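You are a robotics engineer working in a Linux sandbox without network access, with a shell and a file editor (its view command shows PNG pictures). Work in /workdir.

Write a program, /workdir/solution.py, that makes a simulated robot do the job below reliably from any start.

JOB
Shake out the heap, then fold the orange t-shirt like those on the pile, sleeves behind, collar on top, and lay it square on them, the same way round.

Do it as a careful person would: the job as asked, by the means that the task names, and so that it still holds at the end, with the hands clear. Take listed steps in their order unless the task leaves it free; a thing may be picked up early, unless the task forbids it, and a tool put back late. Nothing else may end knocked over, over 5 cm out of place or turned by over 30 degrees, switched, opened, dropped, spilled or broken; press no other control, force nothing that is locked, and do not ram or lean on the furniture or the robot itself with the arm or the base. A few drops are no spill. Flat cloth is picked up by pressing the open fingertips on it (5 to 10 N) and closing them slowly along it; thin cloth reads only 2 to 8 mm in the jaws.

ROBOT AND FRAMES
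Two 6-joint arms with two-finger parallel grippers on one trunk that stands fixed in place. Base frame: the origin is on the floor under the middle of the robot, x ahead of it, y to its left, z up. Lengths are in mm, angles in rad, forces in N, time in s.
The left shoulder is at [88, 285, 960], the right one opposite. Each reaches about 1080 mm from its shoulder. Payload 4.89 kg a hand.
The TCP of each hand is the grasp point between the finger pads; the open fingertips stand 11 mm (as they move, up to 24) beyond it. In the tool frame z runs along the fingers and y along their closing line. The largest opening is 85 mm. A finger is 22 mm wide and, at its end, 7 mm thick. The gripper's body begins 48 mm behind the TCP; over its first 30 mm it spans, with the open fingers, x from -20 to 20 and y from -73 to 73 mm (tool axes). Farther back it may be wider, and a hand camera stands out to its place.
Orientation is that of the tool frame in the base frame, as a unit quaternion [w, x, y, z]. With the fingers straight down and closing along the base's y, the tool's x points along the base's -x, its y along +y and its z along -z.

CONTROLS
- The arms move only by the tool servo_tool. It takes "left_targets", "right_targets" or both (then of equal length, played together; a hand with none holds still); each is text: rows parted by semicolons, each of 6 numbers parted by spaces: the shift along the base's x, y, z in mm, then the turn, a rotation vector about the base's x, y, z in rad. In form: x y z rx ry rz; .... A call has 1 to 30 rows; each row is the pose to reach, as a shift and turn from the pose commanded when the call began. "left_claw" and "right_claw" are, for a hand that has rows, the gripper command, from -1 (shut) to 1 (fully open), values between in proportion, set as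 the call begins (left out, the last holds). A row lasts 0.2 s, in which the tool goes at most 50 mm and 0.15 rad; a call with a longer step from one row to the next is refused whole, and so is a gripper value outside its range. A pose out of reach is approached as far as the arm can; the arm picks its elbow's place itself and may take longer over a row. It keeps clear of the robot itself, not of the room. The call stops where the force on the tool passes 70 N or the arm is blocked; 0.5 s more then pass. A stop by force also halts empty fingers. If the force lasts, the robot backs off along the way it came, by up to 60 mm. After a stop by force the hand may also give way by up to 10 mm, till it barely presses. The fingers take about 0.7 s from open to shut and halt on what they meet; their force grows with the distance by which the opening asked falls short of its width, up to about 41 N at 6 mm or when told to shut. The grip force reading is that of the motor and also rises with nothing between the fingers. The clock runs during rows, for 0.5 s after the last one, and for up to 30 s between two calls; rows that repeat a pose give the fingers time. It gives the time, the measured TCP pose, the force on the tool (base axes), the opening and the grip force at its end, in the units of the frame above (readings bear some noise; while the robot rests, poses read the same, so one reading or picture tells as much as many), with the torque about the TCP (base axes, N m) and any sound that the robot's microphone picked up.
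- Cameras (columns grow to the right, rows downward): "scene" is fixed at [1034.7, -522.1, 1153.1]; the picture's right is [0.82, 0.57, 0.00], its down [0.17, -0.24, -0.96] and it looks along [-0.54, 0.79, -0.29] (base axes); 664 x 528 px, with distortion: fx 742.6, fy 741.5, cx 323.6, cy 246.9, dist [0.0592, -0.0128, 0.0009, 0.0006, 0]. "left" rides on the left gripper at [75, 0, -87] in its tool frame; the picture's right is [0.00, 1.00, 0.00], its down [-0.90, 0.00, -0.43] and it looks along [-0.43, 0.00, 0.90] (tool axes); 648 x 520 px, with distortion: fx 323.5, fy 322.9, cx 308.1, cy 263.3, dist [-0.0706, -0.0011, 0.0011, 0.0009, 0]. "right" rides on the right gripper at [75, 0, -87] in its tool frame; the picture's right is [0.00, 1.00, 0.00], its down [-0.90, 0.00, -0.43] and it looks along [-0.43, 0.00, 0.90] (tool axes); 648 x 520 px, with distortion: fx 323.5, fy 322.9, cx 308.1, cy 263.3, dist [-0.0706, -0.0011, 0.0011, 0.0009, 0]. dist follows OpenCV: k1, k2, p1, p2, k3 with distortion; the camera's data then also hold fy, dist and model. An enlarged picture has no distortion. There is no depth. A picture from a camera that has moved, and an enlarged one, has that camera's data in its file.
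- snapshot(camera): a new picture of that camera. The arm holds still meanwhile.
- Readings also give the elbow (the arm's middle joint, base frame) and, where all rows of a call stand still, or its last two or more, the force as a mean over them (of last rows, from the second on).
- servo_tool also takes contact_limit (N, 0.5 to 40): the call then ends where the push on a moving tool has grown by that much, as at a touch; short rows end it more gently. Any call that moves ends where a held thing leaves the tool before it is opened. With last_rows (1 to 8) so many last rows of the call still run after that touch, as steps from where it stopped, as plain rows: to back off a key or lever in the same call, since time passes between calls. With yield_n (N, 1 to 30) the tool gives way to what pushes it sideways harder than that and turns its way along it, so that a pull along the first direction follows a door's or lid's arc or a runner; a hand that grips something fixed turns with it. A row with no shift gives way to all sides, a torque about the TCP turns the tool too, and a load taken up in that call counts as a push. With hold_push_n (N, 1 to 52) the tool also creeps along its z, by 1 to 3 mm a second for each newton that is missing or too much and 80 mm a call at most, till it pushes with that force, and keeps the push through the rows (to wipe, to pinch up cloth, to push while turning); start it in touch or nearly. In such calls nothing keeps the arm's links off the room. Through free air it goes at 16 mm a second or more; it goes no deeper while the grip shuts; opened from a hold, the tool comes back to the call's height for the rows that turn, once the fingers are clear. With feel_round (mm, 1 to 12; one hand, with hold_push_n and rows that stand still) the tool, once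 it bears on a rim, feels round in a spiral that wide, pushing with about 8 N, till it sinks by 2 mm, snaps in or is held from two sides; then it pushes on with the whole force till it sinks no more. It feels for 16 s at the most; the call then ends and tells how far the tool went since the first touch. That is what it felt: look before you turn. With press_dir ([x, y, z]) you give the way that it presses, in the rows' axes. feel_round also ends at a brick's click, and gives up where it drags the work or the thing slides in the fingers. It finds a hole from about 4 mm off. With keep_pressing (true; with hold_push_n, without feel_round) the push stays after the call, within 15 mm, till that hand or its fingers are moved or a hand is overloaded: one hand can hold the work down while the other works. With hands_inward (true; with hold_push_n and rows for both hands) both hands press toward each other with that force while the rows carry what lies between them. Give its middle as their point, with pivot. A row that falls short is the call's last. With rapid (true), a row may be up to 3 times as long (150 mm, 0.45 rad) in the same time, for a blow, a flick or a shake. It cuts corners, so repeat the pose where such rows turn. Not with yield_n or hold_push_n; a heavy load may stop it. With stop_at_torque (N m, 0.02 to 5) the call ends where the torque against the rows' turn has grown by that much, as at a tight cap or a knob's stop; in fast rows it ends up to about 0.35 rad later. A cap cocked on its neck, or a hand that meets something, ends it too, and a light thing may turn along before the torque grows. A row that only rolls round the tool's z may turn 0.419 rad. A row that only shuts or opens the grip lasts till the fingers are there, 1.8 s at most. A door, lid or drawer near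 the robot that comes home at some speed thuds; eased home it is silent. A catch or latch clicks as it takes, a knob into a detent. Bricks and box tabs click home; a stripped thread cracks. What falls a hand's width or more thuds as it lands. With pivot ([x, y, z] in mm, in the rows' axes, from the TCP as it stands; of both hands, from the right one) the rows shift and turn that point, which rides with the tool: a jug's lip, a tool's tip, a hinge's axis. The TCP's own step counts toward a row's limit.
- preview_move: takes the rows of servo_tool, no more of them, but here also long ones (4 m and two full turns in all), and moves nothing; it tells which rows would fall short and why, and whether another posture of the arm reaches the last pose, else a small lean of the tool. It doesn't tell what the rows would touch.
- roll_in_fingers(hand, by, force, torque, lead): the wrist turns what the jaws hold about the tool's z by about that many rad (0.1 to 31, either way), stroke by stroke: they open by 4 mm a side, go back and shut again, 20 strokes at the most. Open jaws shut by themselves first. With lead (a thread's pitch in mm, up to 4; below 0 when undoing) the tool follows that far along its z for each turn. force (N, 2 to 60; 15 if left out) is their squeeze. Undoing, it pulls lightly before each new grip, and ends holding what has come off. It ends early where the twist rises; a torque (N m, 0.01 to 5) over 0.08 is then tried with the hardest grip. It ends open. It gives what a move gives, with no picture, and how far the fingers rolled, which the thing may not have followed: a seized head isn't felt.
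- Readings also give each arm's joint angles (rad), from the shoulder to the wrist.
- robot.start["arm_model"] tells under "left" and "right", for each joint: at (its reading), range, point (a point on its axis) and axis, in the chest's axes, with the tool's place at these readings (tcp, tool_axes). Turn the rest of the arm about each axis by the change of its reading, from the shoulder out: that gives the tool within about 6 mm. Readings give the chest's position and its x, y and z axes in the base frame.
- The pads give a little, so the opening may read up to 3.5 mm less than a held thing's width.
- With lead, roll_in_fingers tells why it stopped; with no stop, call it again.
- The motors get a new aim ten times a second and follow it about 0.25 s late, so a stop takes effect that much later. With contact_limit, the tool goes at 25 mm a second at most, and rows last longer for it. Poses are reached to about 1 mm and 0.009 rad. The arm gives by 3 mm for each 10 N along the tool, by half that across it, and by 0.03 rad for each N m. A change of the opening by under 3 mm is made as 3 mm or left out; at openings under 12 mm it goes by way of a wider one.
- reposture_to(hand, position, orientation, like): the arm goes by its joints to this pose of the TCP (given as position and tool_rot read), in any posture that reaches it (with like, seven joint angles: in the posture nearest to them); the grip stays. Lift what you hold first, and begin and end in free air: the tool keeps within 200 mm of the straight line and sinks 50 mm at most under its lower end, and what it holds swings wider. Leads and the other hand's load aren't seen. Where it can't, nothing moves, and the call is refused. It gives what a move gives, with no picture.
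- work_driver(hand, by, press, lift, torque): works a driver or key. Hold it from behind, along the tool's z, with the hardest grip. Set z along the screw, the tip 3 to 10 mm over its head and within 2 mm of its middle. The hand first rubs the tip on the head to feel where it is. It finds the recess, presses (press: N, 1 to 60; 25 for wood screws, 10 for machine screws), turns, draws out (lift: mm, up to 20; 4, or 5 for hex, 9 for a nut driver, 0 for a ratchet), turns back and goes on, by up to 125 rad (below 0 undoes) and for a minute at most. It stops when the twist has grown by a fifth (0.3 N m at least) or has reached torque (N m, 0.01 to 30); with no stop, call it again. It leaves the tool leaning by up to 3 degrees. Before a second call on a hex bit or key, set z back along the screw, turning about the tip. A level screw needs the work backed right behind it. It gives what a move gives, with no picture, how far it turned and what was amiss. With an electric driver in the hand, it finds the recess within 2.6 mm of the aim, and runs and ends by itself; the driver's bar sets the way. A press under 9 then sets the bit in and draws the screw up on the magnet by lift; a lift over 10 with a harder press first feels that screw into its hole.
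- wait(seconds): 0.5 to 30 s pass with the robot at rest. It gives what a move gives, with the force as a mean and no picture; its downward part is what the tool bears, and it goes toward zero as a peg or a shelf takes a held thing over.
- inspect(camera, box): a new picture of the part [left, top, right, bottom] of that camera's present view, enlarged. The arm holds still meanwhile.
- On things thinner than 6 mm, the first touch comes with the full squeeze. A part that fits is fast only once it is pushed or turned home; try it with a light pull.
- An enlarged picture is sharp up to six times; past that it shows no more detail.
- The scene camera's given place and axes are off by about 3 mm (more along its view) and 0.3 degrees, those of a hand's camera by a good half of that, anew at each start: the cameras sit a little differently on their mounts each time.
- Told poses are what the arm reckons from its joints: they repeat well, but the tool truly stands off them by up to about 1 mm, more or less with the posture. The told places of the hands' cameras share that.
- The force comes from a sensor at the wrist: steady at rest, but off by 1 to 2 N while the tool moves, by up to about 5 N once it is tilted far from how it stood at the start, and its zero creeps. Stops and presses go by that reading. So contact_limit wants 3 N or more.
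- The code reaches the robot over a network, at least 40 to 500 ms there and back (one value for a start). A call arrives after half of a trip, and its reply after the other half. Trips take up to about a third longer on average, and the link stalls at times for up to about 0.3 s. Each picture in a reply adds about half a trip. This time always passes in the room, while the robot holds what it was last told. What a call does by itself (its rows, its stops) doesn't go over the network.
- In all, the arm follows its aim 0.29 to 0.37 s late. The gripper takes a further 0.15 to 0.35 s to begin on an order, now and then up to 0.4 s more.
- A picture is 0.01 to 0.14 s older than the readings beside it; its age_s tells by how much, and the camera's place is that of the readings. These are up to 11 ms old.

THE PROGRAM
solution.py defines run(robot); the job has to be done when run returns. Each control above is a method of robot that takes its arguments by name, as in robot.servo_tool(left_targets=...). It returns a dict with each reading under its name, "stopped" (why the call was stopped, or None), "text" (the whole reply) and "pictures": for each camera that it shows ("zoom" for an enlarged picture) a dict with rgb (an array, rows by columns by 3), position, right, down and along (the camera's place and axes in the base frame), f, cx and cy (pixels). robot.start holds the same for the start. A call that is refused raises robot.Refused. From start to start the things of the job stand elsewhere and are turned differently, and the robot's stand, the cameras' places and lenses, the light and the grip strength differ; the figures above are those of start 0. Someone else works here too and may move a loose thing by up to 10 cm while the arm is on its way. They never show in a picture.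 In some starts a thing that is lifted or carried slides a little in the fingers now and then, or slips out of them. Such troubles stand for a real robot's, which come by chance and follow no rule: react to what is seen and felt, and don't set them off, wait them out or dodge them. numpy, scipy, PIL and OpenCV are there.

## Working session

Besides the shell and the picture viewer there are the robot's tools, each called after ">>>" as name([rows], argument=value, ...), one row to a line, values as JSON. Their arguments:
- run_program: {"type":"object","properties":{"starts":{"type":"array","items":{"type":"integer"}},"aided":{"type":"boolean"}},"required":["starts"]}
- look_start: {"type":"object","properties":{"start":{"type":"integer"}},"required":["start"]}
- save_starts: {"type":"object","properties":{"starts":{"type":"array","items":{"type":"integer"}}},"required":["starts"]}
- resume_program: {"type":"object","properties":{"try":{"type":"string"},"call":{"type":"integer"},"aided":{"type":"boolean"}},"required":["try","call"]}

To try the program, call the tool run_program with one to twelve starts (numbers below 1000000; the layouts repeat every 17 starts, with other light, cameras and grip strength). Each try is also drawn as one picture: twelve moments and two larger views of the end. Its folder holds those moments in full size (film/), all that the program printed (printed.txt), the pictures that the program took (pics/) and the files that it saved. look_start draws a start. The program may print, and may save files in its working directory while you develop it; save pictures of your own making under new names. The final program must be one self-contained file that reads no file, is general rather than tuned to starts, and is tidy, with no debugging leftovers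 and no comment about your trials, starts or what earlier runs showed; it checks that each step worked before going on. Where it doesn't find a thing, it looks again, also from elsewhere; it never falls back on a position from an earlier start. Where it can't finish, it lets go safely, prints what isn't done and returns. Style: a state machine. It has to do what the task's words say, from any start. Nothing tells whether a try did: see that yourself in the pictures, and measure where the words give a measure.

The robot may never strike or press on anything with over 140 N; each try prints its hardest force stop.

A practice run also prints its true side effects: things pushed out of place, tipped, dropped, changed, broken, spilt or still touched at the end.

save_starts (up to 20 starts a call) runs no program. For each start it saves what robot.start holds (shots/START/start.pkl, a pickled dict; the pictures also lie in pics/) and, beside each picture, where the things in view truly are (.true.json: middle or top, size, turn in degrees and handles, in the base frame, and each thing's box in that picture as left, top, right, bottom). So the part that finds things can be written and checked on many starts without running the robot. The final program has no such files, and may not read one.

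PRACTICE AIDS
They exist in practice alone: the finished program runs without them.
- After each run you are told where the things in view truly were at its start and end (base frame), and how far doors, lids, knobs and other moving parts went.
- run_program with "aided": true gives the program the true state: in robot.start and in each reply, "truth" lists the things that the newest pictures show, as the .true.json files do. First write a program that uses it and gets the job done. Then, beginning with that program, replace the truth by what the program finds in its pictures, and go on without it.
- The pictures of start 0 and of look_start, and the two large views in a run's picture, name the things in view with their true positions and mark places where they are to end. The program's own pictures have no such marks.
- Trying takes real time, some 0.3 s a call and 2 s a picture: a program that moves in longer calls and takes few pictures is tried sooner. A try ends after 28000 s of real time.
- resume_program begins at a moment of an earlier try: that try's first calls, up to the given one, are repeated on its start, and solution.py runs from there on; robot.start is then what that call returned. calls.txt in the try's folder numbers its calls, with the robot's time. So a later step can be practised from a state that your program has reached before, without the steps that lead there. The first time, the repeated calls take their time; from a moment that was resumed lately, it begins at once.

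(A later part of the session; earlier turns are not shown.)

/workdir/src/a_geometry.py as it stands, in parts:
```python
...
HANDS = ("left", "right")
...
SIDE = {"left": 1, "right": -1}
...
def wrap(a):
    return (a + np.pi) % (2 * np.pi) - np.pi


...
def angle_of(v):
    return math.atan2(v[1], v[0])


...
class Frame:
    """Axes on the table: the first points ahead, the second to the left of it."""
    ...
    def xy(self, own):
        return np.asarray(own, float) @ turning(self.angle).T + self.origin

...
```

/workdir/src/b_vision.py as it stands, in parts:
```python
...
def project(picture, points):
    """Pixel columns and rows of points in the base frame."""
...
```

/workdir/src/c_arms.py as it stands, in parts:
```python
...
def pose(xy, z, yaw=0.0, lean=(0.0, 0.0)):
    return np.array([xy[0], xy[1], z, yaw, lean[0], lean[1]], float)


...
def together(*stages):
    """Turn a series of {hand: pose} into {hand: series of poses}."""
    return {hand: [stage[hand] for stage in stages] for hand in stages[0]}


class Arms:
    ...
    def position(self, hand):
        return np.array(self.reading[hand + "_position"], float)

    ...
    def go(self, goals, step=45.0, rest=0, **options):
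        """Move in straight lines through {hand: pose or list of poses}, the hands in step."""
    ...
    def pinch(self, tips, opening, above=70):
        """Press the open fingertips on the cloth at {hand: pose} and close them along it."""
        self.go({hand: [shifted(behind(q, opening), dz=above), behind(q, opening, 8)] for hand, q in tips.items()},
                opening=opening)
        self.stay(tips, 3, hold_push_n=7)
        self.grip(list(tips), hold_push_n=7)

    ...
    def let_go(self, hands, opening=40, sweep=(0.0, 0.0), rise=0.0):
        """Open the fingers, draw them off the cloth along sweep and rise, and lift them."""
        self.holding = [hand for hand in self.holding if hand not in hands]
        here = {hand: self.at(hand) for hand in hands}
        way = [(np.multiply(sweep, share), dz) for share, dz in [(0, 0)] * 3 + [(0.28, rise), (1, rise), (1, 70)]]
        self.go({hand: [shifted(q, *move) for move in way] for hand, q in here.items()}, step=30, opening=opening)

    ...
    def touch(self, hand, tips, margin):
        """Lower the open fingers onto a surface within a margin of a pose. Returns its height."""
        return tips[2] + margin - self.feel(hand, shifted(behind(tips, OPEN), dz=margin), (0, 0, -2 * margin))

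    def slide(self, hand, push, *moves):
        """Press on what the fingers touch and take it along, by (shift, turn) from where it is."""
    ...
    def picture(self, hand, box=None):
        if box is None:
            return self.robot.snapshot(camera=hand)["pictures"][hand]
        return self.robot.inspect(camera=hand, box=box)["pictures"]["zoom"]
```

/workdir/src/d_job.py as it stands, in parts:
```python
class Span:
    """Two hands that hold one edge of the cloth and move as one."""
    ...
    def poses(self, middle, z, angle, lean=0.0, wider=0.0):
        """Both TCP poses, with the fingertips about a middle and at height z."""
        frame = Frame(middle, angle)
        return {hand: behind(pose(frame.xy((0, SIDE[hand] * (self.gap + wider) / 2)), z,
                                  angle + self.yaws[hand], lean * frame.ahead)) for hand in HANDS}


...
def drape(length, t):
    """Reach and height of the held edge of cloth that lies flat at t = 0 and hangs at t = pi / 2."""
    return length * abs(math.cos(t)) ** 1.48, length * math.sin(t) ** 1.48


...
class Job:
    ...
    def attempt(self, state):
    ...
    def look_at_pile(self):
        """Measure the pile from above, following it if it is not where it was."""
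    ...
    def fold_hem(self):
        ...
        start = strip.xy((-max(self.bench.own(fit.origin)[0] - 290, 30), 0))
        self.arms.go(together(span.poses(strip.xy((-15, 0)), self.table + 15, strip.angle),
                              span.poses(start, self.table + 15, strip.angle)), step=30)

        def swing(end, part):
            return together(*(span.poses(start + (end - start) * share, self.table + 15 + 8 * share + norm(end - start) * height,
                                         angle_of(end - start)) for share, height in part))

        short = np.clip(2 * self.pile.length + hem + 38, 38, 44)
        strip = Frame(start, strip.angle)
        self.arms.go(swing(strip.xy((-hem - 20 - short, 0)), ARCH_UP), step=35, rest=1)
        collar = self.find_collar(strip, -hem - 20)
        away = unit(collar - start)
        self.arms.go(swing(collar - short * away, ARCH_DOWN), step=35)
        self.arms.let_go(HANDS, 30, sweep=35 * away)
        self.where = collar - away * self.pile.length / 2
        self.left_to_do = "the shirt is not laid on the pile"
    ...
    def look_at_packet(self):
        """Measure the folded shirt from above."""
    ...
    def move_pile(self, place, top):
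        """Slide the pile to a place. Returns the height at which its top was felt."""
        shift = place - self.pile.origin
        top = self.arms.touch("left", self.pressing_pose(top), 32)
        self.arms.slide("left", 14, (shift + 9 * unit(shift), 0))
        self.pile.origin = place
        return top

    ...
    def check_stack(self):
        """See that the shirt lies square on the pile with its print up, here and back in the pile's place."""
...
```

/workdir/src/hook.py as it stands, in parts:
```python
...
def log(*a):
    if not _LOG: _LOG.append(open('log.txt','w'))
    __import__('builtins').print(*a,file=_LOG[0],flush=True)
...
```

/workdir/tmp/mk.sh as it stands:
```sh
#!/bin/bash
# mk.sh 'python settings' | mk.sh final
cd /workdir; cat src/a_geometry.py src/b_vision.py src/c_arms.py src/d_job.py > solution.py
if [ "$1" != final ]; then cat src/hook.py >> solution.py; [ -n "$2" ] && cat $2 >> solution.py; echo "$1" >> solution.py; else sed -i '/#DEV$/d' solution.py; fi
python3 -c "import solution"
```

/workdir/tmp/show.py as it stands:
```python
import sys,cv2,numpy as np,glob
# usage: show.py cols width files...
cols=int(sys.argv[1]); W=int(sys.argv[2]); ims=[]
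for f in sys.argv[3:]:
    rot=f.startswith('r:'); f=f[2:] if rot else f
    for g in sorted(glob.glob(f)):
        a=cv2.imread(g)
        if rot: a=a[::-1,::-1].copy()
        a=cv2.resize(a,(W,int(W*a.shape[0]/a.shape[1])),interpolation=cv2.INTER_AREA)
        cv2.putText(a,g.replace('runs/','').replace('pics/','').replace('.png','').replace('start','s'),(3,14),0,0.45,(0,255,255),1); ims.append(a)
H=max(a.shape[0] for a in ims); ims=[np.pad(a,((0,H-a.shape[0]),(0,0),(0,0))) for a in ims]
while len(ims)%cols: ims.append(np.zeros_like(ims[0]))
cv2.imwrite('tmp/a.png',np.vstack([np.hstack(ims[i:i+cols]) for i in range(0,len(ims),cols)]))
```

View /workdir/tmp/a.png

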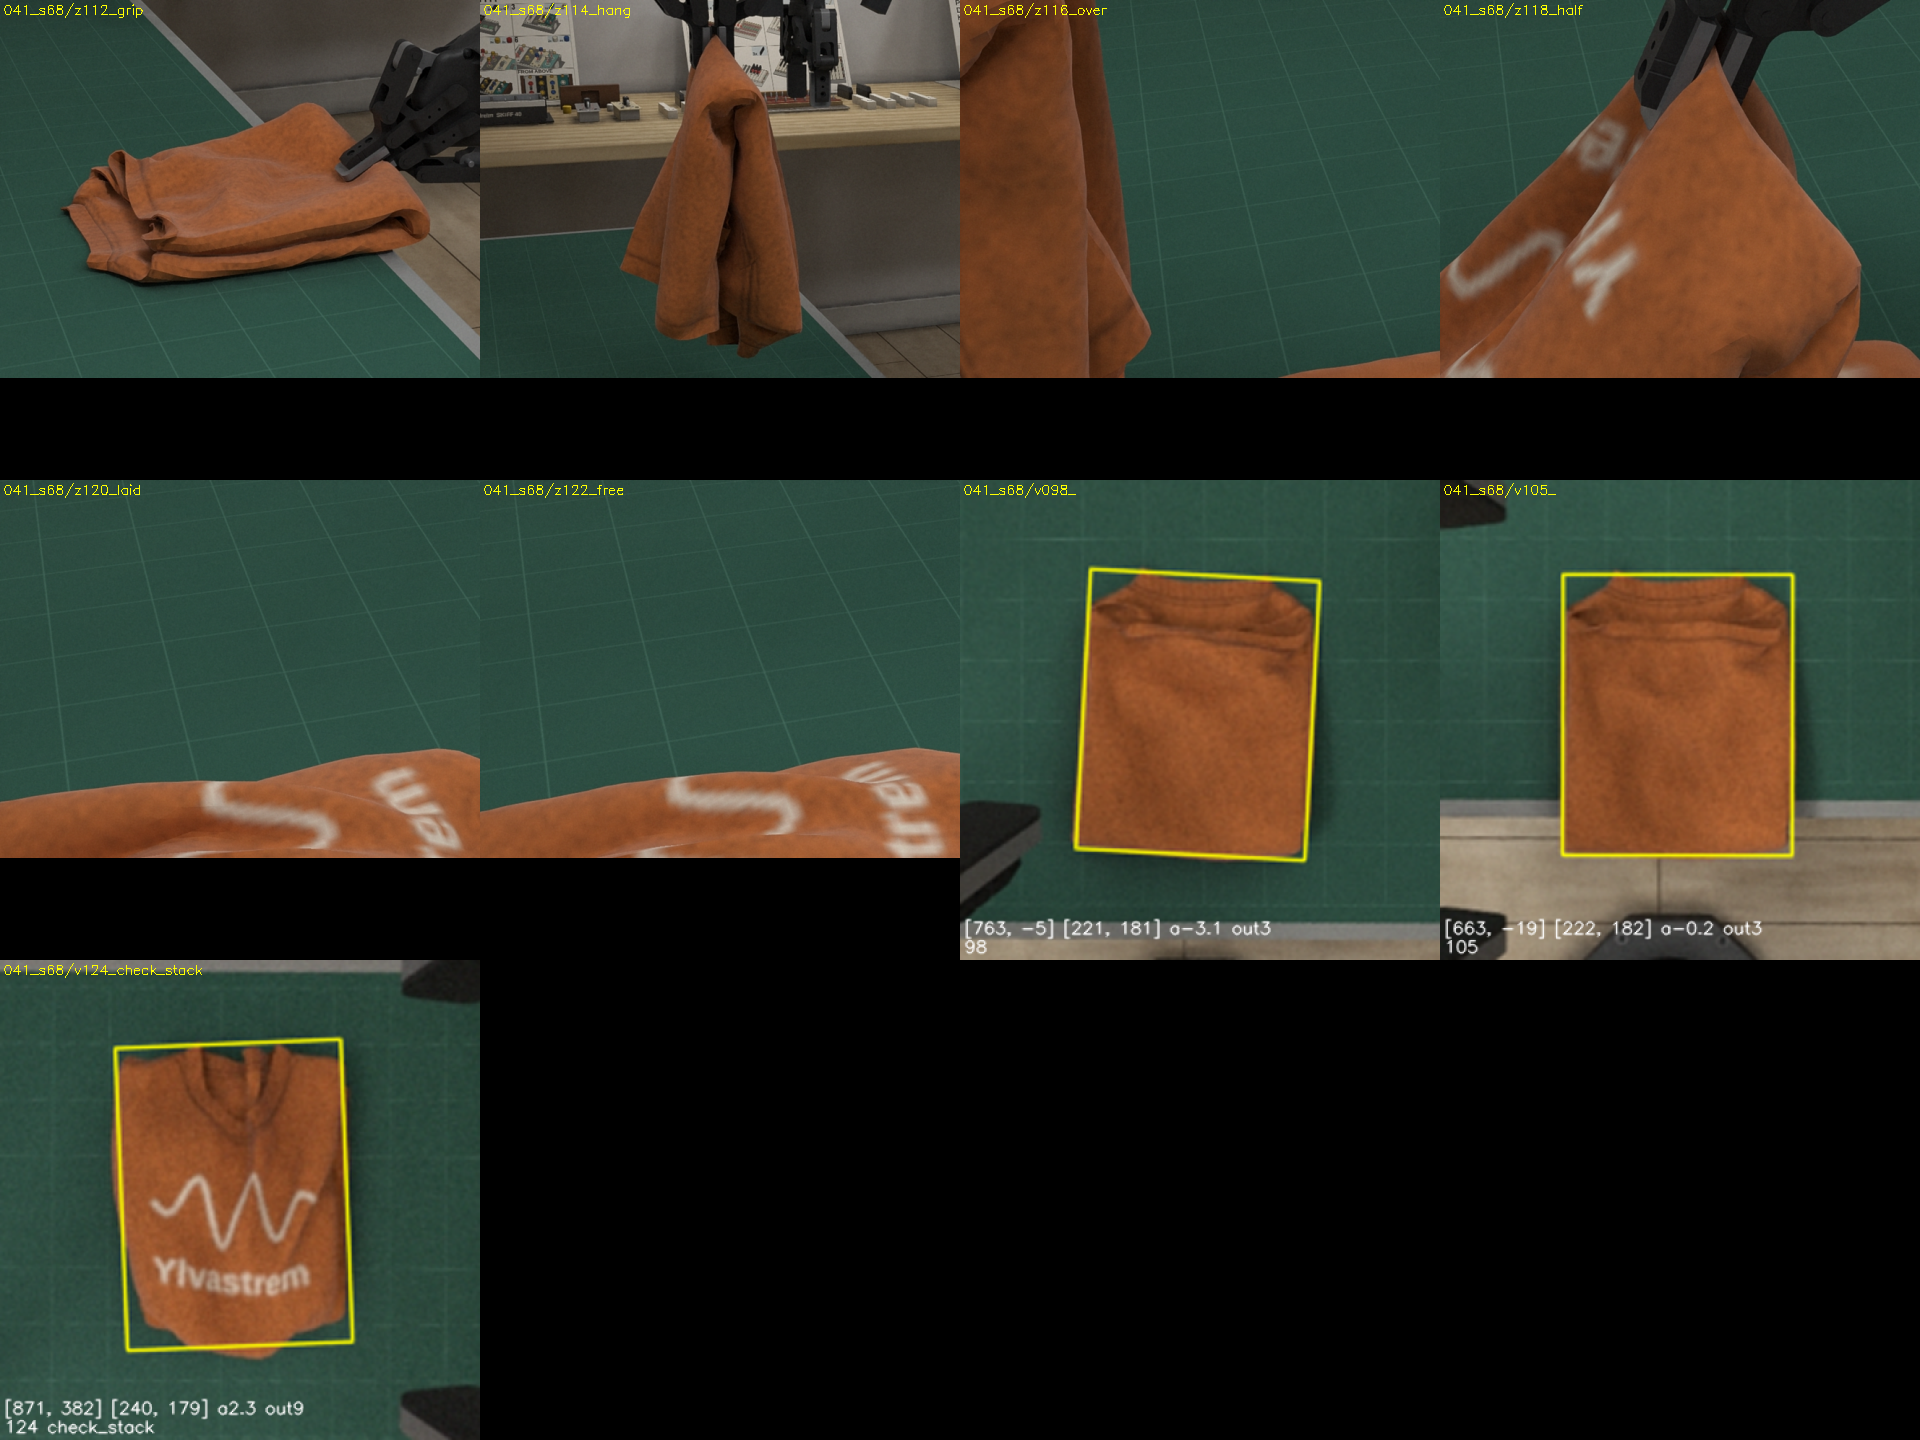

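```bash
cd /workdir; cat > tmp/ex7.py <<'E'
def zoom(job, p, name, r=55):
    pic0=SCENE[0] or job.arms.picture('scene'); SCENE[0]=pic0
    u,v=project(pic0,np.array(p,float)); u=int(np.clip(u,r,663-r)); v=int(np.clip(v,r,527-r))
    z=job.arms.picture('scene',[u-r,v-int(r*.8),u+r,v+int(r*.8)]); cv2.imwrite('z%03d_%s.png'%(_N[0],name),z['rgb'][:,:,::-1])
SCENE=[None]
def EXTRA(self,state):
    arms=self.arms
    box=self.look_at_packet(); self.length=box.length
    goal=self.bench.xy((130,-100)); turn=wrap(self.bench.angle-box.angle)-np.pi-0.06
    arms.touch("right", pose(box.origin, self.table + 22, box.angle + np.pi / 2), 24)
    arms.slide("right", 3, (goal-box.origin, turn)); self.where=goal; self.shirt=Frame(goal,box.angle+turn)
    self.pile=self.look_at_pile(); self.move_pile(self.bench.xy((150,160)),self.pile_top); self.pile=self.look_at_pile()
    box=self.look_at_packet(); out=-box.ahead; ang=angle_of(out)
    fold=Frame(box.xy((-box.length/2,0)),ang)
    arms.pinch({h:pose(fold.xy((-IN,SP*SIDE[h])),self.table+4,ang-SIDE[h]*np.pi/2,-LEAN*out) for h in HANDS},OP)
    zoom(self,np.r_[box.origin,750],'grip',130)
    span=Span(arms); length=box.length-HELD
    top=self.pile_top+length+45
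    rise=[span.poses(fold.xy((-box.length+drape(length,t)[0]+8*t,0)),self.table+20+drape(length,t)[1],ang,-LEAN*(1-t/1.6),3*t) for t in np.linspace(0,np.pi/2,6)[1:]]
    hanging=fold.xy((-box.length+25,0))
    arms.go(together(*rise,span.poses(hanging,top,ang,0,5)),step=30)
    arms.go(span.poses(hanging,top,ang,0,20),step=3,contact_limit=3)
    span=Span(arms); pile=self.pile
    zoom(self,(arms.position('left')+arms.position('right'))/2-[0,0,110],'hang',150)
    end=self.length/2
    arms.go(span.poses(pile.xy((end-START,0)),top,pile.angle,0,-2),step=30,rest=3)
    zoom(self,np.r_[pile.xy((end,0)),900],'over',140)
    ts=np.linspace(1.45,0,8)
    path=[span.poses(pile.xy((end-START*t/1.45-drape(length+EXT,t)[0],0)),self.pile_top+16+drape(length,t)[1]-DROP*t,pile.angle,LAY*(1-t/1.5),-2) for t in ts]
    arms.go(together(*path[:3]),step=25); zoom(self,np.r_[pile.origin,850],'half',130)
    arms.go(together(*path[3:]),step=25); zoom(self,np.r_[pile.origin,800],'laid',120)
    arms.let_go(HANDS,30,sweep=-40*pile.ahead,rise=8)
    zoom(self,np.r_[pile.origin,800],'free',120)
    _STATE[0]='check_stack'
    try: self.check_stack()
    except Trouble as t: log(t)
E
tmp/mk.sh "RESUME='/workdir/runs/040_start68/state_96_turn_shirt.pkl'; IN=16; SP=66; OP=50; LEAN=0.15; HELD=22; EXT=10; START=5; DROP=7; LAY=0.6" tmp/ex7.py
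```

```text
(no output)
```

>>> resume_program(try="040_start68", call=96)

```text
start 68: the program ran to its end; ended at 299 s after 37 calls; force stops 0; side effects: merch pile was pushed out of place; picture: runs/042_start68/film.png
truly, at the start (base frame, mm): orange t-shirt middle [836.0, 146.0, 762.0], its own corners (two of the hem, then the upper outer ends) [[758.0, 130.0, 731.0], [829.0, 148.0, 731.0], [898.0, 55.0, 731.0], [771.0, 214.0, 731.0]], the middle of its top edge [922.0, 134.0, 735.0], 20% lying open; folded orange t-shirt middle [872.0, 374.0, 761.0], turned -88.0 degrees; folded orange t-shirt middle [883.0, 368.0, 740.0], turned -91.0 degrees
truly, at the end (base frame, mm): orange t-shirt middle [703.0, 134.0, 787.0], its own corners (two of the hem, then the upper outer ends) [[754.0, 202.0, 777.0], [753.0, 78.0, 776.0], [748.0, 159.0, 789.0], [721.0, 123.0, 777.0]], the middle of its top edge [843.0, 138.0, 773.0], 30% lying open; folded orange t-shirt middle [743.0, 132.0, 761.0], turned -87.0 degrees; folded orange t-shirt middle [754.0, 126.0, 740.0], turned -90.0 degrees
```

```bash
cd /workdir; d=$(ls -d runs/* | tail -1); cut -c1-150 $d/log.txt; python3 tmp/show.py 4 480 "$d/z*.png" "$d/v*check*.png"
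```

```text
97 r13 t233  L[560, 360, 950] y0.00 l0.00 F[0, 0, 0] w85.2 R[781, 44, 1053] y1.57 l0.34 F[0, 0, -1] w85.2
   box [763, -5] [221, 181] a-3.1 out3
99 r16 t236  R[763, -6, 788] y1.52 l0.00 F[0, 0, 0] w85.2
100 r26 t238 (right hand): the force on the tool changed by as much as was a R[764, -6, 750] y1.52 l0.00 F[0, 0, 2] w85.2
101 r33 t240  R[764, -6, 749] y1.52 l0.00 F[0, 0, 2] w85.2
102 r72 t246  R[721, -120, 749] y-1.63 l0.01 F[0, 1, 2] w85.2
103 r77 t247  R[720, -121, 818] y-1.63 l0.01 F[0, 0, 0] w85.2
104 r80 t251  L[870, 328, 1066] y-1.57 l0.27 F[0, 0, -1] w85.2 R[560, -400, 951] y-0.00 l0.00 F[0, 0, 0] w85.2
   fit m0.91 c0.99 o0 a1 [983, 381]
   box [870, 378] [220, 179] a2.1 out3
106 r83 t253  L[870, 378, 814] y-1.53 l0.00 F[0, 0, 0] w85.2
107 r85 t255 (left hand): the force on the tool changed by as much as was as L[870, 378, 782] y-1.53 l0.00 F[0, 0, 0] w85.2
108 r87 t256  L[870, 378, 776] y-1.53 l0.00 F[1, 0, 9] w85.6
109 r89 t258  L[870, 378, 776] y-1.53 l0.00 F[-2, 1, 13] w85.6
110 r95 t261  L[738, 134, 775] y-1.53 l0.01 F[3, 5, 14] w86.4
111 r96 t263 (left hand): the held thing left the tool; the commanded pose i L[736, 132, 838] y-1.53 l0.00 F[0, 0, 0] w85.2
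112 r98 t265  L[740, 91, 1066] y-1.57 l0.27 F[0, 0, -1] w85.2 R[560, -400, 950] y-0.00 l0.00 F[0, 0, 0] w85.2
   fit m0.90 c0.98 o0 a2 [853, 140]
   box [740, 135] [220, 179] a2.6 out3
114 r101 t269  L[560, 360, 950] y-0.00 l0.00 F[0, 0, 0] w85.2 R[720, -72, 1051] y1.58 l0.26 F[0, -1, 0] w85.2
   box [721, -124] [224, 181] a-178.8 out1
116 r108 t273  L[819, -56, 763] y-1.55 l0.12 F[0, 1, 1] w50.0 R[822, -188, 763] y1.59 l0.15 F[0, 0, 1] w50.0
117 r116 t274  L[819, -56, 758] y-1.55 l0.12 F[0, 0, 2] w50.0 R[822, -188, 758] y1.59 l0.15 F[0, 0, 2] w50.0
118 r140 t277  L[818, -56, 761] y-1.55 l0.12 F[0, 0, 7] w6.8 R[822, -188, 762] y1.59 l0.15 F[-2, 0, 8] w6.8
121 r170 t281  L[633, -57, 1038] y-1.56 l0.00 F[0, 0, -1] w6.8 R[635, -194, 1038] y1.58 l0.00 F[0, 1, -1] w6.8
122 r178 t283 (left hand): the force on the tool changed by as much as was as L[632, -53, 1040] y-1.56 l0.00 F[0, -2, 0] w6.8 R[636, -198, 1040] y1.58
124 r199 t286  L[842, 212, 1041] y-1.53 l0.00 F[0, -2, 0] w6.8 R[848, 68, 1041] y1.61 l0.26 F[1, 2, 0] w6.8
126 r211 t288  L[762, 208, 965] y-1.54 l0.18 F[0, -2, 0] w6.8 R[768, 65, 965] y1.60 l0.18 F[0, 2, 0] w6.8
128 r233 t292  L[623, 202, 808] y-1.54 l0.60 F[0, -3, 1] w6.8 R[630, 59, 809] y1.60 l0.60 F[1, 3, 2] w6.8
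130 r248 t294  L[583, 200, 877] y-1.54 l0.60 F[0, -2, -1] w29.6 R[589, 56, 877] y1.60 l0.60 F[1, 2, 0] w29.6
132 r251 t298  L[740, 86, 1088] y-1.56 l0.27 F[0, 0, -1] w85.2 R[560, -401, 950] y0.00 l0.00 F[0, 0, 0] w84.8
   box [726, 138] [247, 192] a3.4 out6
PRINT print at -33 -2
the shirt does not lie neatly on the pile
```

View /workdir/tmp/a.png

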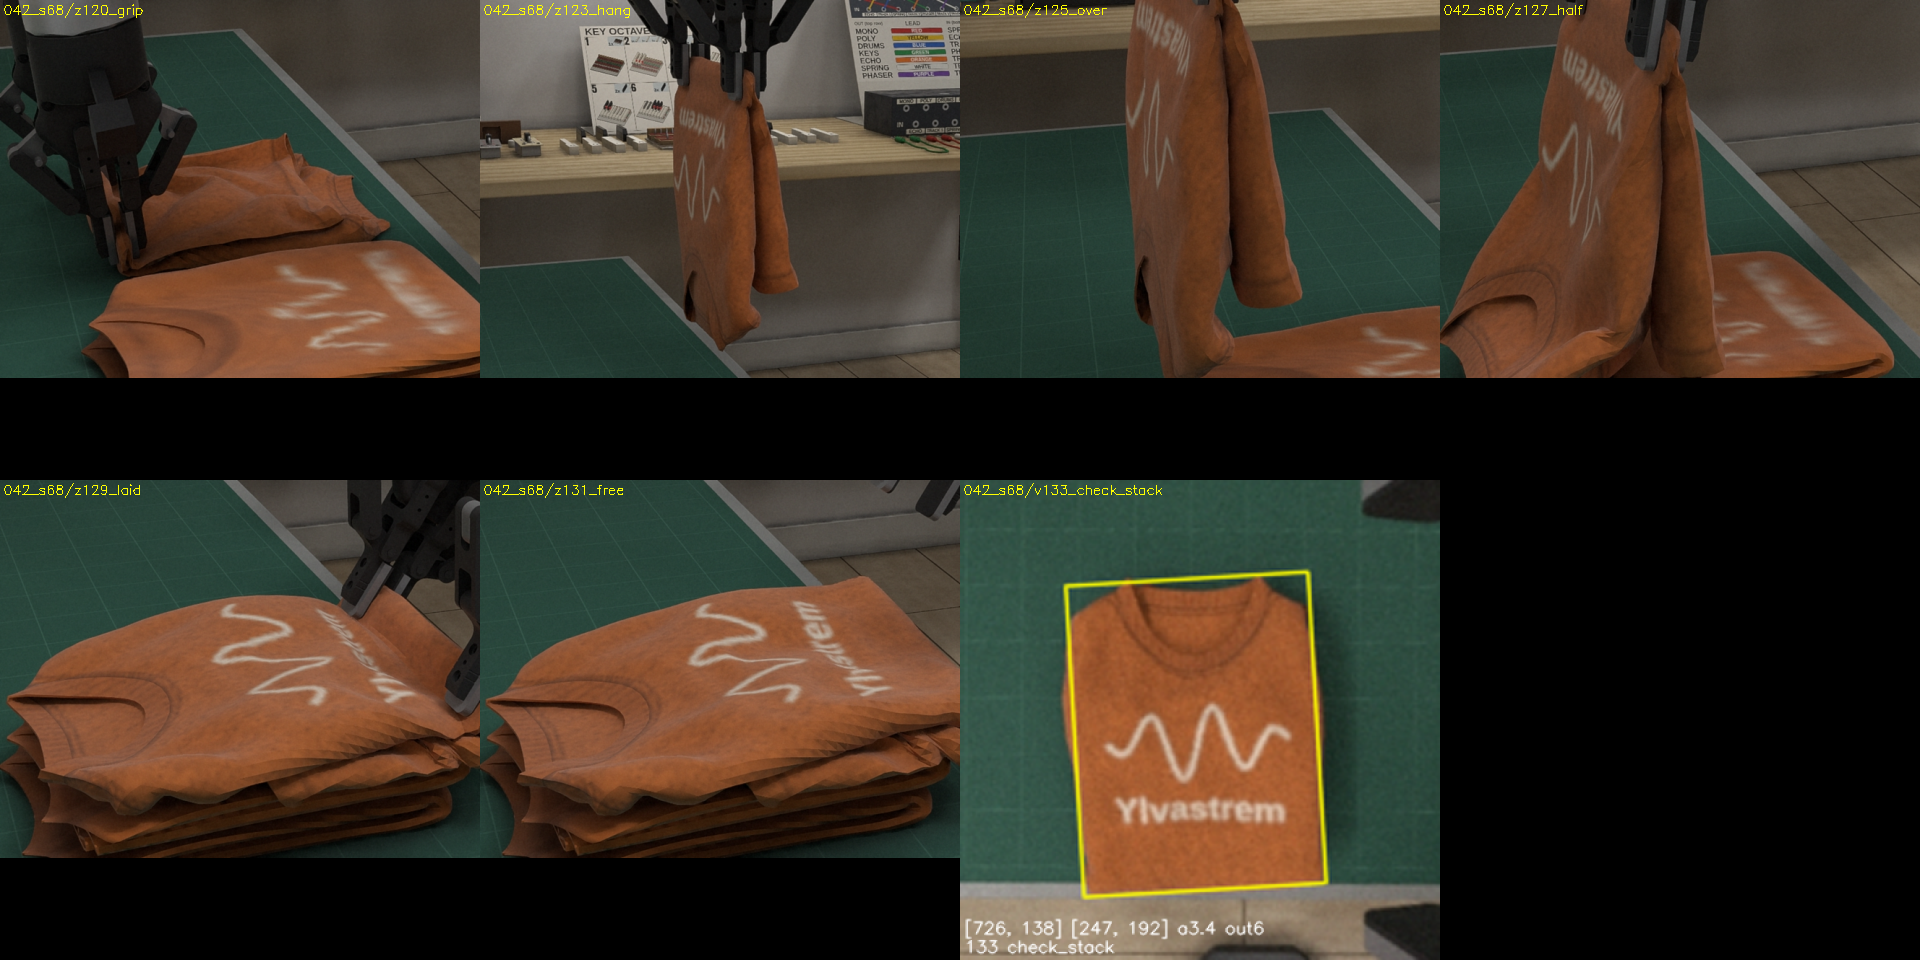

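```bash
cd /workdir; python3 - <<'E'
s=open('tmp/ex7.py').read()
a=s.index("    end=self.length/2"); b=s.index("    arms.let_go(HANDS,30")
s=s[:a]+'''    end=self.length/2+BEYOND; final=-pile.length/2+TIP
    arms.go(span.poses(pile.xy((end,0)),top,pile.angle,LAY,-2),step=30,rest=3)
    zoom(self,np.r_[pile.xy((end,0)),900],'over',140)
    ts=np.linspace(1.45,0,8)
    path=[span.poses(pile.xy((end-drape(length,t)[0],0)),self.pile_top+16+drape(length,t)[1]-DROP*t,pile.angle,LAY,-2) for t in ts]
    arms.go(together(*path[:3]),step=25); zoom(self,np.r_[pile.origin,850],'half',130)
    arms.go(together(*path[3:]),step=25); zoom(self,np.r_[pile.origin,800],'laid',120)
    arms.go(span.poses(pile.xy((final,0)),self.pile_top+14,pile.angle,LAY,-2),step=20); zoom(self,np.r_[pile.origin,800],'drawn',120)
'''+s[b:]
open('tmp/ex7.py','w').write(s)
E
tmp/mk.sh "RESUME='/workdir/runs/040_start68/state_96_turn_shirt.pkl'; IN=7; SP=68; OP=42; LEAN=0.15; HELD=12; BEYOND=45; TIP=22; DROP=7; LAY=0.5" tmp/ex7.py
```

```text
(no output)
```

>>> resume_program(try="040_start68", call=96)

```text
start 68: the program ran to its end; ended at 299 s after 39 calls; force stops 0; side effects: merch pile was pushed out of place; picture: runs/043_start68/film.png
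truly, at the start (base frame, mm): orange t-shirt middle [836.0, 146.0, 762.0], its own corners (two of the hem, then the upper outer ends) [[758.0, 130.0, 731.0], [829.0, 148.0, 731.0], [898.0, 55.0, 731.0], [771.0, 214.0, 731.0]], the middle of its top edge [922.0, 134.0, 735.0], 20% lying open; folded orange t-shirt middle [872.0, 374.0, 761.0], turned -88.0 degrees; folded orange t-shirt middle [883.0, 368.0, 740.0], turned -91.0 degrees
truly, at the end (base frame, mm): orange t-shirt middle [735.0, 135.0, 786.0], its own corners (two of the hem, then the upper outer ends) [[790.0, 231.0, 774.0], [798.0, 91.0, 774.0], [769.0, 162.0, 797.0], [756.0, 124.0, 776.0]], the middle of its top edge [862.0, 124.0, 756.0], 31% lying open; folded orange t-shirt middle [736.0, 133.0, 761.0], turned -88.0 degrees; folded orange t-shirt middle [748.0, 127.0, 740.0], turned -90.0 degrees
```

```bash
cd /workdir; d=$(ls -d runs/* | tail -1); cut -c1-150 $d/log.txt | tail -18; python3 tmp/show.py 4 480 "$d/z*.png" "$d/v*check*.png"
```

```text
   fit m0.91 c0.98 o0 a1 [854, 140]
   box [741, 137] [220, 179] a2.1 out3
114 r88 t269  L[560, 360, 950] y0.01 l0.00 F[0, 0, 0] w85.2 R[719, -72, 1052] y1.57 l0.27 F[0, -1, 0] w85.2
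   box [721, -123] [223, 181] a-178.3 out2
116 r92 t272  L[828, -52, 764] y-1.55 l0.10 F[0, 1, 1] w41.6 R[832, -189, 764] y1.60 l0.15 F[0, 0, 1] w42.4
117 r97 t274  L[828, -52, 760] y-1.55 l0.10 F[0, 0, 3] w41.6 R[831, -188, 758] y1.60 l0.15 F[0, 0, 3] w42.4
118 r106 t276  L[828, -52, 761] y-1.55 l0.10 F[1, 0, 7] w3.6 R[831, -188, 761] y1.60 l0.15 F[0, -1, 8] w6.0
121 r126 t280  L[631, -56, 1047] y-1.54 l0.00 F[0, 0, 0] w3.6 R[636, -197, 1047] y1.61 l0.01 F[0, 0, 0] w5.6
122 r133 t281 (left hand): the force on the tool changed by as much as was as L[633, -50, 1052] y-1.54 l0.00 F[0, -3, 0] w3.2 R[637, -202, 1051] y1.61
124 r152 t285  L[883, 217, 1047] y-1.53 l0.50 F[0, -3, 0] w3.2 R[888, 68, 1048] y1.62 l0.50 F[1, 4, 0] w5.6
126 r163 t287  L[804, 215, 970] y-1.53 l0.50 F[0, -3, 0] w3.2 R[810, 65, 970] y1.62 l0.50 F[2, 3, 0] w5.6
128 r183 t290  L[673, 210, 809] y-1.53 l0.50 F[0, -3, 1] w3.2 R[678, 60, 808] y1.62 l0.50 F[2, 3, 2] w5.6
130 r196 t292  L[639, 208, 806] y-1.53 l0.50 F[1, -3, 1] w3.2 R[646, 58, 807] y1.63 l0.50 F[2, 4, 2] w5.6
132 r211 t294  L[598, 207, 875] y-1.53 l0.50 F[0, -1, -1] w30.0 R[605, 56, 876] y1.63 l0.50 F[1, 2, 0] w30.4
134 r214 t299  L[742, 88, 1087] y-1.57 l0.27 F[0, 0, -1] w85.2 R[560, -401, 951] y0.00 l0.01 F[0, 0, 0] w85.2
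   box [748, 135] [234, 201] a1.3 out16
PRINT print at -29 -4
the shirt does not lie neatly on the pile
```

View /workdir/tmp/a.png

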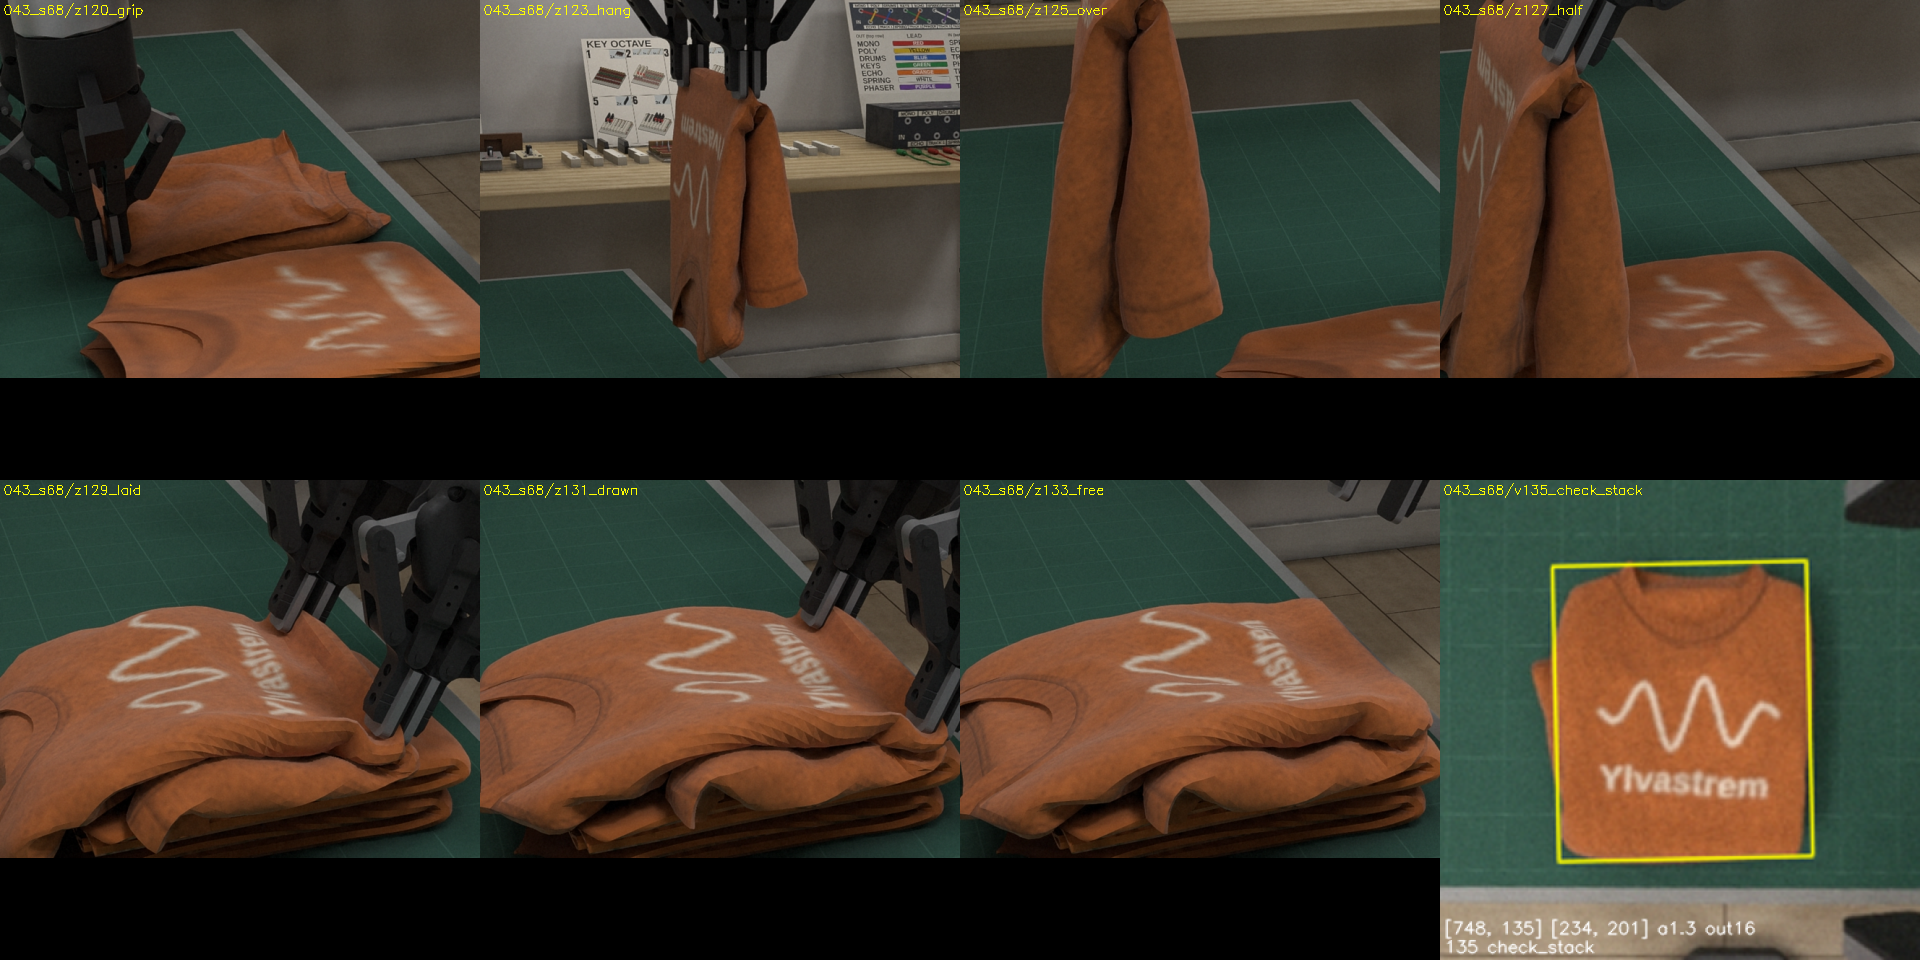

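```bash
cd /workdir; cat tmp/ex1.py tmp/ex2.py tmp/ex3.py; grep -n -i -A22 "def .*\(take\|packet\|flip\|stack\|carry\)" dev/exp2.py | head -90
```

```text
def zoom(job, p, name, r=55):
    pic0=SCENE[0] or job.arms.picture('scene'); SCENE[0]=pic0
    u,v=project(pic0,np.array(p,float)); u=int(np.clip(u,r,663-r)); v=int(np.clip(v,r,527-r))
    z=job.arms.picture('scene',[u-r,v-int(r*.8),u+r,v+int(r*.8)]); cv2.imwrite('z%03d_%s.png'%(_N[0],name),z['rgb'][:,:,::-1])
SCENE=[None]
def EXTRA(job,state):
    self=job; arms=job.arms
    box=self.look_at_packet(self.shirt.angle)
    angle = float(wrap(box.angle + np.pi)); away = heading(angle)
    edge=box.origin-away*(box.length/2-17)
    W,LEAN,OUT,PUSH=P
    # outer finger's inner face OUT mm before the edge
    tips={hand: pose(edge+away*(W/2*math.cos(LEAN)-OUT)+68*SIDE[hand]*perp(away), self.table+W/2*math.sin(LEAN)+7*math.sin(LEAN), angle-SIDE[hand]*np.pi/2, LEAN*away) for hand in HANDS}
    at=np.r_[edge+68*perp(away),745]
    arms.go({hand:[shifted(behind(q,W),dz=70),shifted(behind(q,W),dz=5)] for hand,q in tips.items()},opening=W)
    arms.stay(HANDS,3,hold_push_n=PUSH,press_dir=[0,0,-1]); zoom(job,at,'down')
    for w in STEPS:
        arms.stay(HANDS,3,hold_push_n=PUSH,press_dir=[0,0,-1],opening=w); zoom(job,at,'w%d'%w)
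    arms.holding=list(HANDS)
    arms.go({h:shifted(arms.at(h),15*away,50) for h in HANDS}); zoom(job,at+[0,0,25],'up')
    arms.go({h:shifted(arms.at(h),60*away,90) for h in HANDS}); zoom(job,at+[60,0,70],'up2',110)
def zoom(job, p, name, r=55):
    pic0=SCENE[0] or job.arms.picture('scene'); SCENE[0]=pic0
    u,v=project(pic0,np.array(p,float)); u=int(np.clip(u,r,663-r)); v=int(np.clip(v,r,527-r))
    z=job.arms.picture('scene',[u-r,v-int(r*.8),u+r,v+int(r*.8)]); cv2.imwrite('z%03d_%s.png'%(_N[0],name),z['rgb'][:,:,::-1])
SCENE=[None]
def EXTRA(job,state):
    self=job; arms=job.arms; pile=self.pile
    box=self.look_at_packet(self.shirt.angle)
    OVER,LEAN=P; RIM=-16
    place=self.bench.xy((RIM-OVER-17+box.length/2,-90)); angle=self.bench.angle; away=self.bench.ahead
    grip=box.origin+15*box.ahead
    arms.touch("right", pose(grip, self.table + 22, wrap(box.angle + np.pi)), 24)
    arms.slide("right", 3, place-15*away - grip, wrap(angle+np.pi-box.angle))
    at=np.r_[self.bench.xy((RIM-15,-90+68)),730]
    def both(depth,z,w,lean=LEAN):
        return {h:behind(pose(self.bench.xy((RIM+depth+w/2*math.cos(lean),-90+66*SIDE[h])),self.table+z+w/2*math.sin(lean),angle-SIDE[h]*np.pi/2,lean*away),w) for h in HANDS}
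    arms.go(together(both(-60,90,85,0.8),both(-60,-36,85)),opening=OPEN)
    zoom(job,at,'before',80)
    arms.go(both(-7,-36,85)); zoom(job,at,'in')
    arms.go(both(-7,6,85),step=20); zoom(job,at,'up')
    arms.go(both(-7,6,40),opening=40,rest=1,step=10); zoom(job,at,'w40')
    arms.stay(HANDS,4,opening=0); zoom(job,at,'w0')
    arms.holding=list(HANDS)
    span=Span(arms); length=box.length-17-OVER
    tail=self.bench.xy((RIM+length,-90)); top=self.pile_top+length+45
    rise = [span.poses(tail - away * (drape(length, t)[0] + 10 * t), self.table + 22 + drape(length, t)[1], angle, LEAN*(1-t/2),
                           wider=2 * t) for t in np.linspace(0, np.pi / 2, 6)[1:]]
    arms.go(together(*rise, span.poses(tail - 30 * away, top, angle, 0, 4)), step=30)
    zoom(job,np.r_[tail-30*away,top-100],'hang',130)
    tail = pile.xy((8 - pile.length / 2, 0))
    arms.go(span.poses(tail - 5 * pile.ahead, top, pile.angle, 0, 4), step=30, rest=2)
    zoom(job,np.r_[tail,top-100],'over',150)
    fall = [span.poses(tail + pile.ahead * drape(length - 8, t)[0], self.pile_top + 18 + drape(length, t)[1] - 6.4 * t,
                       pile.angle, 0, 4) for t in np.linspace(1.45, 0, 8)]
    arms.go(together(*fall), step=25)
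    zoom(job,np.r_[pile.origin,790],'laid',120)
    arms.let_go(HANDS, 36, sweep=35 * pile.ahead, rise=5)
    zoom(job,np.r_[pile.origin,790],'free',120)
    return self.check_stack
def zoom(job, p, name, r=55):
    pic0=SCENE[0] or job.arms.picture('scene'); SCENE[0]=pic0
    u,v=project(pic0,np.array(p,float)); u=int(np.clip(u,r,663-r)); v=int(np.clip(v,r,527-r))
    z=job.arms.picture('scene',[u-r,v-int(r*.8),u+r,v+int(r*.8)]); cv2.imwrite('z%03d_%s.png'%(_N[0],name),z['rgb'][:,:,::-1])
SCENE=[None]
def EXTRA(job,state):
    arms=job.arms
    while job.take_up()==job.take_up: pass
    zoom(job,np.r_[job.grips.origin,750],'grip',70)
    lg=arms.let_go; go=arms.go
    def g(*a,**k):
        r=go(*a,**k)
        if arms.holding and arms.position('left')[2]>950: zoom(job,(arms.position('left')+arms.position('right'))/2-[0,0,30],'hang',100)
        return r
    arms.go=g
    def let_go(hands,opening=40,sweep=(0,0),rise=0):
        at=np.r_[job.pile.xy((70,0)),800]
        zoom(job,at,'laid',100); arms.holding=[]
        REL(job,at)
        arms.go({h:shifted(arms.at(h),dz=70) for h in HANDS}); zoom(job,at,'free',100)
    arms.let_go=let_go
    job.stack(); arms.go=go; arms.let_go=lg
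    return job.check_stack
def rel0(job,at):
    arms=job.arms
    arms.stay(HANDS,3,opening=26); zoom(job,at,'open',100)
    for k in range(2):
        arms.go({h:shifted(arms.at(h),26*job.pile.ahead,1) for h in HANDS},step=30); zoom(job,at,'sweep',100)
34:def carry(b,edge,u,c,a,l=0.3,w=50,depth=-8,slide=0,L=235,lend=0.8):
35-    h='left'; y0=angle(u)-np.pi/2; q=scoop_pose(edge,u,y0,l,w,depth); q0=scoop_pose(edge,u,y0,l,w,depth-slide)
36-    b.go({h:[up(q0,80),up(q0,6)],'right':PARK('right')},claw={h:claw_for(w)})
37-    b.go({h:up(q0,-8)},contact_limit=3); dz=b.pos(h)[2]-q0[2]; log('dz',dz)
38-    if slide: b.go({h:up(q,dz+1.0)},step=10); b.snap('left')
39-    b.go({h:b.here(h)},n=1,claw={h:-1}); b.snap('left')
40-    v=heading(a); c=np.array(c); g=b.here(h); top=772+L+45
41-    b.go({h:[pose(g[:2]+u*25,g[2]+70,y0,g[4:]*0.7),pose(edge+u*110,TZ+L-20,y0),pose(edge+u*150,top,y0)]},step=30)
42-    b.snap('scene'); y1=a+np.pi/2
43-    b.go({h:pose(c+v*120,top,y1),'right':side_view(b,(*(c+v*120),900),(620,60,1000))},step=35,hold=2)
44-    b.snap('right'); b.snap('scene')
45-    e=c-v*(114.5-12)
46-    b.go({h:[shut_tcp(pose(c+v*100,772+L-35,y1)),shut_tcp(pose(c+v*30,772+140,y1,0.3*lend*v))]},step=25); b.snap('right')
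47-    b.go({h:[shut_tcp(pose(e+v*35,772+50,y1,0.7*lend*v)),shut_tcp(pose(e+v*10,772+16,y1,lend*v))]},step=25); b.snap('right')
48-    g=b.here(h); b.go({h:[g]*3+[g+[*(-v*50),10,0,0,0],g+[*(-v*70),80,0,0,0]]},claw={h:claw_for(26)}); b.snap('right'); b.snap('scene')
49-    look_pile(b,c,a)
50-def wipe(b,ways,w=24,far=45,dz=60,sink=0):
51-    g={h:b.here(h) for h in ways}
52-    b.go({h:[g[h]]*3+[g[h]+[*(ways[h]*far),-sink,0,0,0],g[h]+[*(ways[h]*(far+15)),dz,0,0,0]] for h in ways},claw={h:claw_for(w) for h in ways},step=[45,45,45,20,45])
53-def side3(b,f,o,s,F=95,w=26):
54-    across=f.xy((0,s))-f.o; far='left' if across[1]>0 else 'right'; near=OTHER[far]; u=-heading(f.a); yaw=angle(u)
55-    p={far:on_edge(f,o,(98,s*218),8),near:on_edge(f,o,(415,s*157),8)}
56-    to={far:f.xy((105,s*(2*F-214-6))),near:f.xy((415,s*(2*F-149+4)))}
--
103:def hang_carry(b,edge,u,L,e,u2,dyaw,inset=18,lean_top=0.0,p=1.35):
104-    h='left'; y0=b.here(h)[3]; y1=y0+dyaw; L-=inset; l0=np.linalg.norm(b.here(h)[4:])
105-    def curve(t): return L*math.cos(t)**(2/p),L*math.sin(t)**(2/p)
106-    tail=edge+u*(L+inset); path=[]
107-    for t in np.linspace(0,1.57,6)[1:]:
108-        s,z=curve(t); path.append(shut_tcp(pose(tail-u*s-u*t*20,TZ+z+8,y0,u*l0*(1-t/1.57))))
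109-    top=772+L+35; path.append(shut_tcp(pose(tail-u*40,top,y0)))
110-    b.go({h:path},step=30); b.snap('left')
111-    tail=e+u2*(L+inset)
112-    b.go({h:shut_tcp(pose(tail-u2*10,top,y1,u2*lean_top))},step=30,hold=2); b.snap('right'); b.snap('left')
113-    path=[shut_tcp(pose(tail-u2*curve(t)[0],772+12+curve(t)[1]-12*t/1.57,y1,u2*(lean_top+(0.85-lean_top)*(1-t/1.57)))) for t in np.linspace(1.45,0,8)]
114-    b.go({h:path[:4]},step=25); b.snap('right'); b.snap('left')
115-    b.go({h:path[4:]},step=25); b.snap('right')
116-    g=b.here(h); b.go({h:[g]*3+[g+[*(-u2*35),12,0,0,0],g+[*(-u2*40),80,0,0,0]]},claw={h:claw_for(26)}); b.snap('right')
117-def slide(b,h,p,to,y0,turn,ztop,push=4,other=None,w=85):
118-    q=pose(p,ztop+ext(w)+12,y0); g={h:[up(q,70),q]}
119-    if other is not None: g[OTHER[h]]=other
120-    b.go(g,claw={h:claw_for(w)}); b.go({h:up(q,-45)},contact_limit=3); b.go({h:b.here(h)},n=3,hold_push_n=push)
121-    q=b.here(h); b.go({h:pose(to,q[2],y0+turn)},step=20,hold_push_n=push); b.snap(h); b.go({h:up(b.here(h),70)})
122-def rects(b,h='right',y=100,z=760):
123-    b.go({h:VIEW(h,y),OTHER[h]:PARK(OTHER[h])},claw={h:1})
124-    c=b.zoom(h,[90,0,530,353]); v=plan_view(c,z); os_=outlines(cloth_mask(v)); out=[]
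125-    for o in os_:
--
133:def flip_carry(b,pk,pile,w=44,D=140,p=1.35,inset=16):
134-    c,L,W,a=pk; u=heading(a); e=c+u*(L/2-w/2+8)
135-    pinch(b,{h:pose(e+SIDE[h]*D/2*perp(u),TZ+8,a-SIDE[h]*np.pi/2) for h in HANDS},w=w,high=70); b.snap('left')
136-    L=L-inset; tail=e-u*L
137-    def curve(t): return L*math.cos(t)**(2/p),L*math.sin(t)**(2/p)
138-    top=772+L+30
139-    b.go(seq(*[two(tail+u*(curve(t)[0]+10*t),a,D+2*t,TZ+8+curve(t)[1],0) for t in np.linspace(0,1.57,6)[1:]],two(tail+u*30,a,D+4,top,0.3)),step=30); b.snap('scene')
140-    c,a=pile; u=heading(a); tail=c+u*112
141-    b.go(seq(two(tail+u*5,a,D+4,top,0.8)),step=30,hold=2); b.snap('scene'); b.snap('right')
142-    path=[two(tail-u*curve(t)[0],a,D+4,772+10+curve(t)[1]-10*t/1.57,0.8+0.15*(1-t/1.57)) for t in np.linspace(1.45,0,8)]
143-    b.go(seq(*path[:4]),step=25); b.snap('scene'); b.snap('right'); b.go(seq(*path[4:]),step=25); b.snap('right')
144-    g={h:b.here(h) for h in HANDS}; b.go({h:[g[h]]*3+[g[h]+[*(-u*40),10,0,0,0],g[h]+[*(-u*45),80,0,0,0]] for h in HANDS},claw={h:claw_for(26) for h in HANDS})
```

```bash
cd /workdir; python3 - <<'E'
s=open('tmp/ex7.py').read()
s=s.replace("    arms=self.arms\n    box=self.look_at_packet(); self.length=box.length","""    arms=self.arms
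    while state!=self.turn_shirt: state=self.attempt(state)
    _STATE[0]='check_packet'
    box=self.look_at_packet(); self.length=box.length""")
open('tmp/ex7.py','w').write(s)
E
sed -i 's/^        short = np.clip(2 \* self.pile.length + hem + 38, 38, 44)$/&\n        short = globals().get("SHORT", short)  #DEV/' src/d_job.py
tmp/mk.sh "RESUME='/workdir/runs/040_start68/state_85_fold_hem.pkl'; SHORT=12; IN=16; SP=68; OP=50; LEAN=0.15; HELD=16; BEYOND=35; TIP=24; DROP=7; LAY=0.5" tmp/ex7.py
```

```text
(no output)
```

>>> resume_program(try="040_start68", call=85)

```text
start 68: the program ran to its end; ended at 304 s after 51 calls; force stops 0; side effects: merch pile was pushed out of place; picture: runs/044_start68/film.png
truly, at the start (base frame, mm): orange t-shirt middle [836.0, 146.0, 762.0], its own corners (two of the hem, then the upper outer ends) [[758.0, 130.0, 731.0], [829.0, 148.0, 731.0], [898.0, 55.0, 731.0], [771.0, 214.0, 731.0]], the middle of its top edge [922.0, 134.0, 735.0], 20% lying open; folded orange t-shirt middle [872.0, 374.0, 761.0], turned -88.0 degrees; folded orange t-shirt middle [883.0, 368.0, 740.0], turned -91.0 degrees
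truly, at the end (base frame, mm): orange t-shirt middle [715.0, 135.0, 785.0], its own corners (two of the hem, then the upper outer ends) [[808.0, 188.0, 780.0], [805.0, 97.0, 778.0], [733.0, 173.0, 795.0], [721.0, 108.0, 776.0]], the middle of its top edge [835.0, 135.0, 773.0], 28% lying open; folded orange t-shirt middle [732.0, 133.0, 761.0], turned -88.0 degrees; folded orange t-shirt middle [744.0, 126.0, 740.0], turned -90.0 degrees
```

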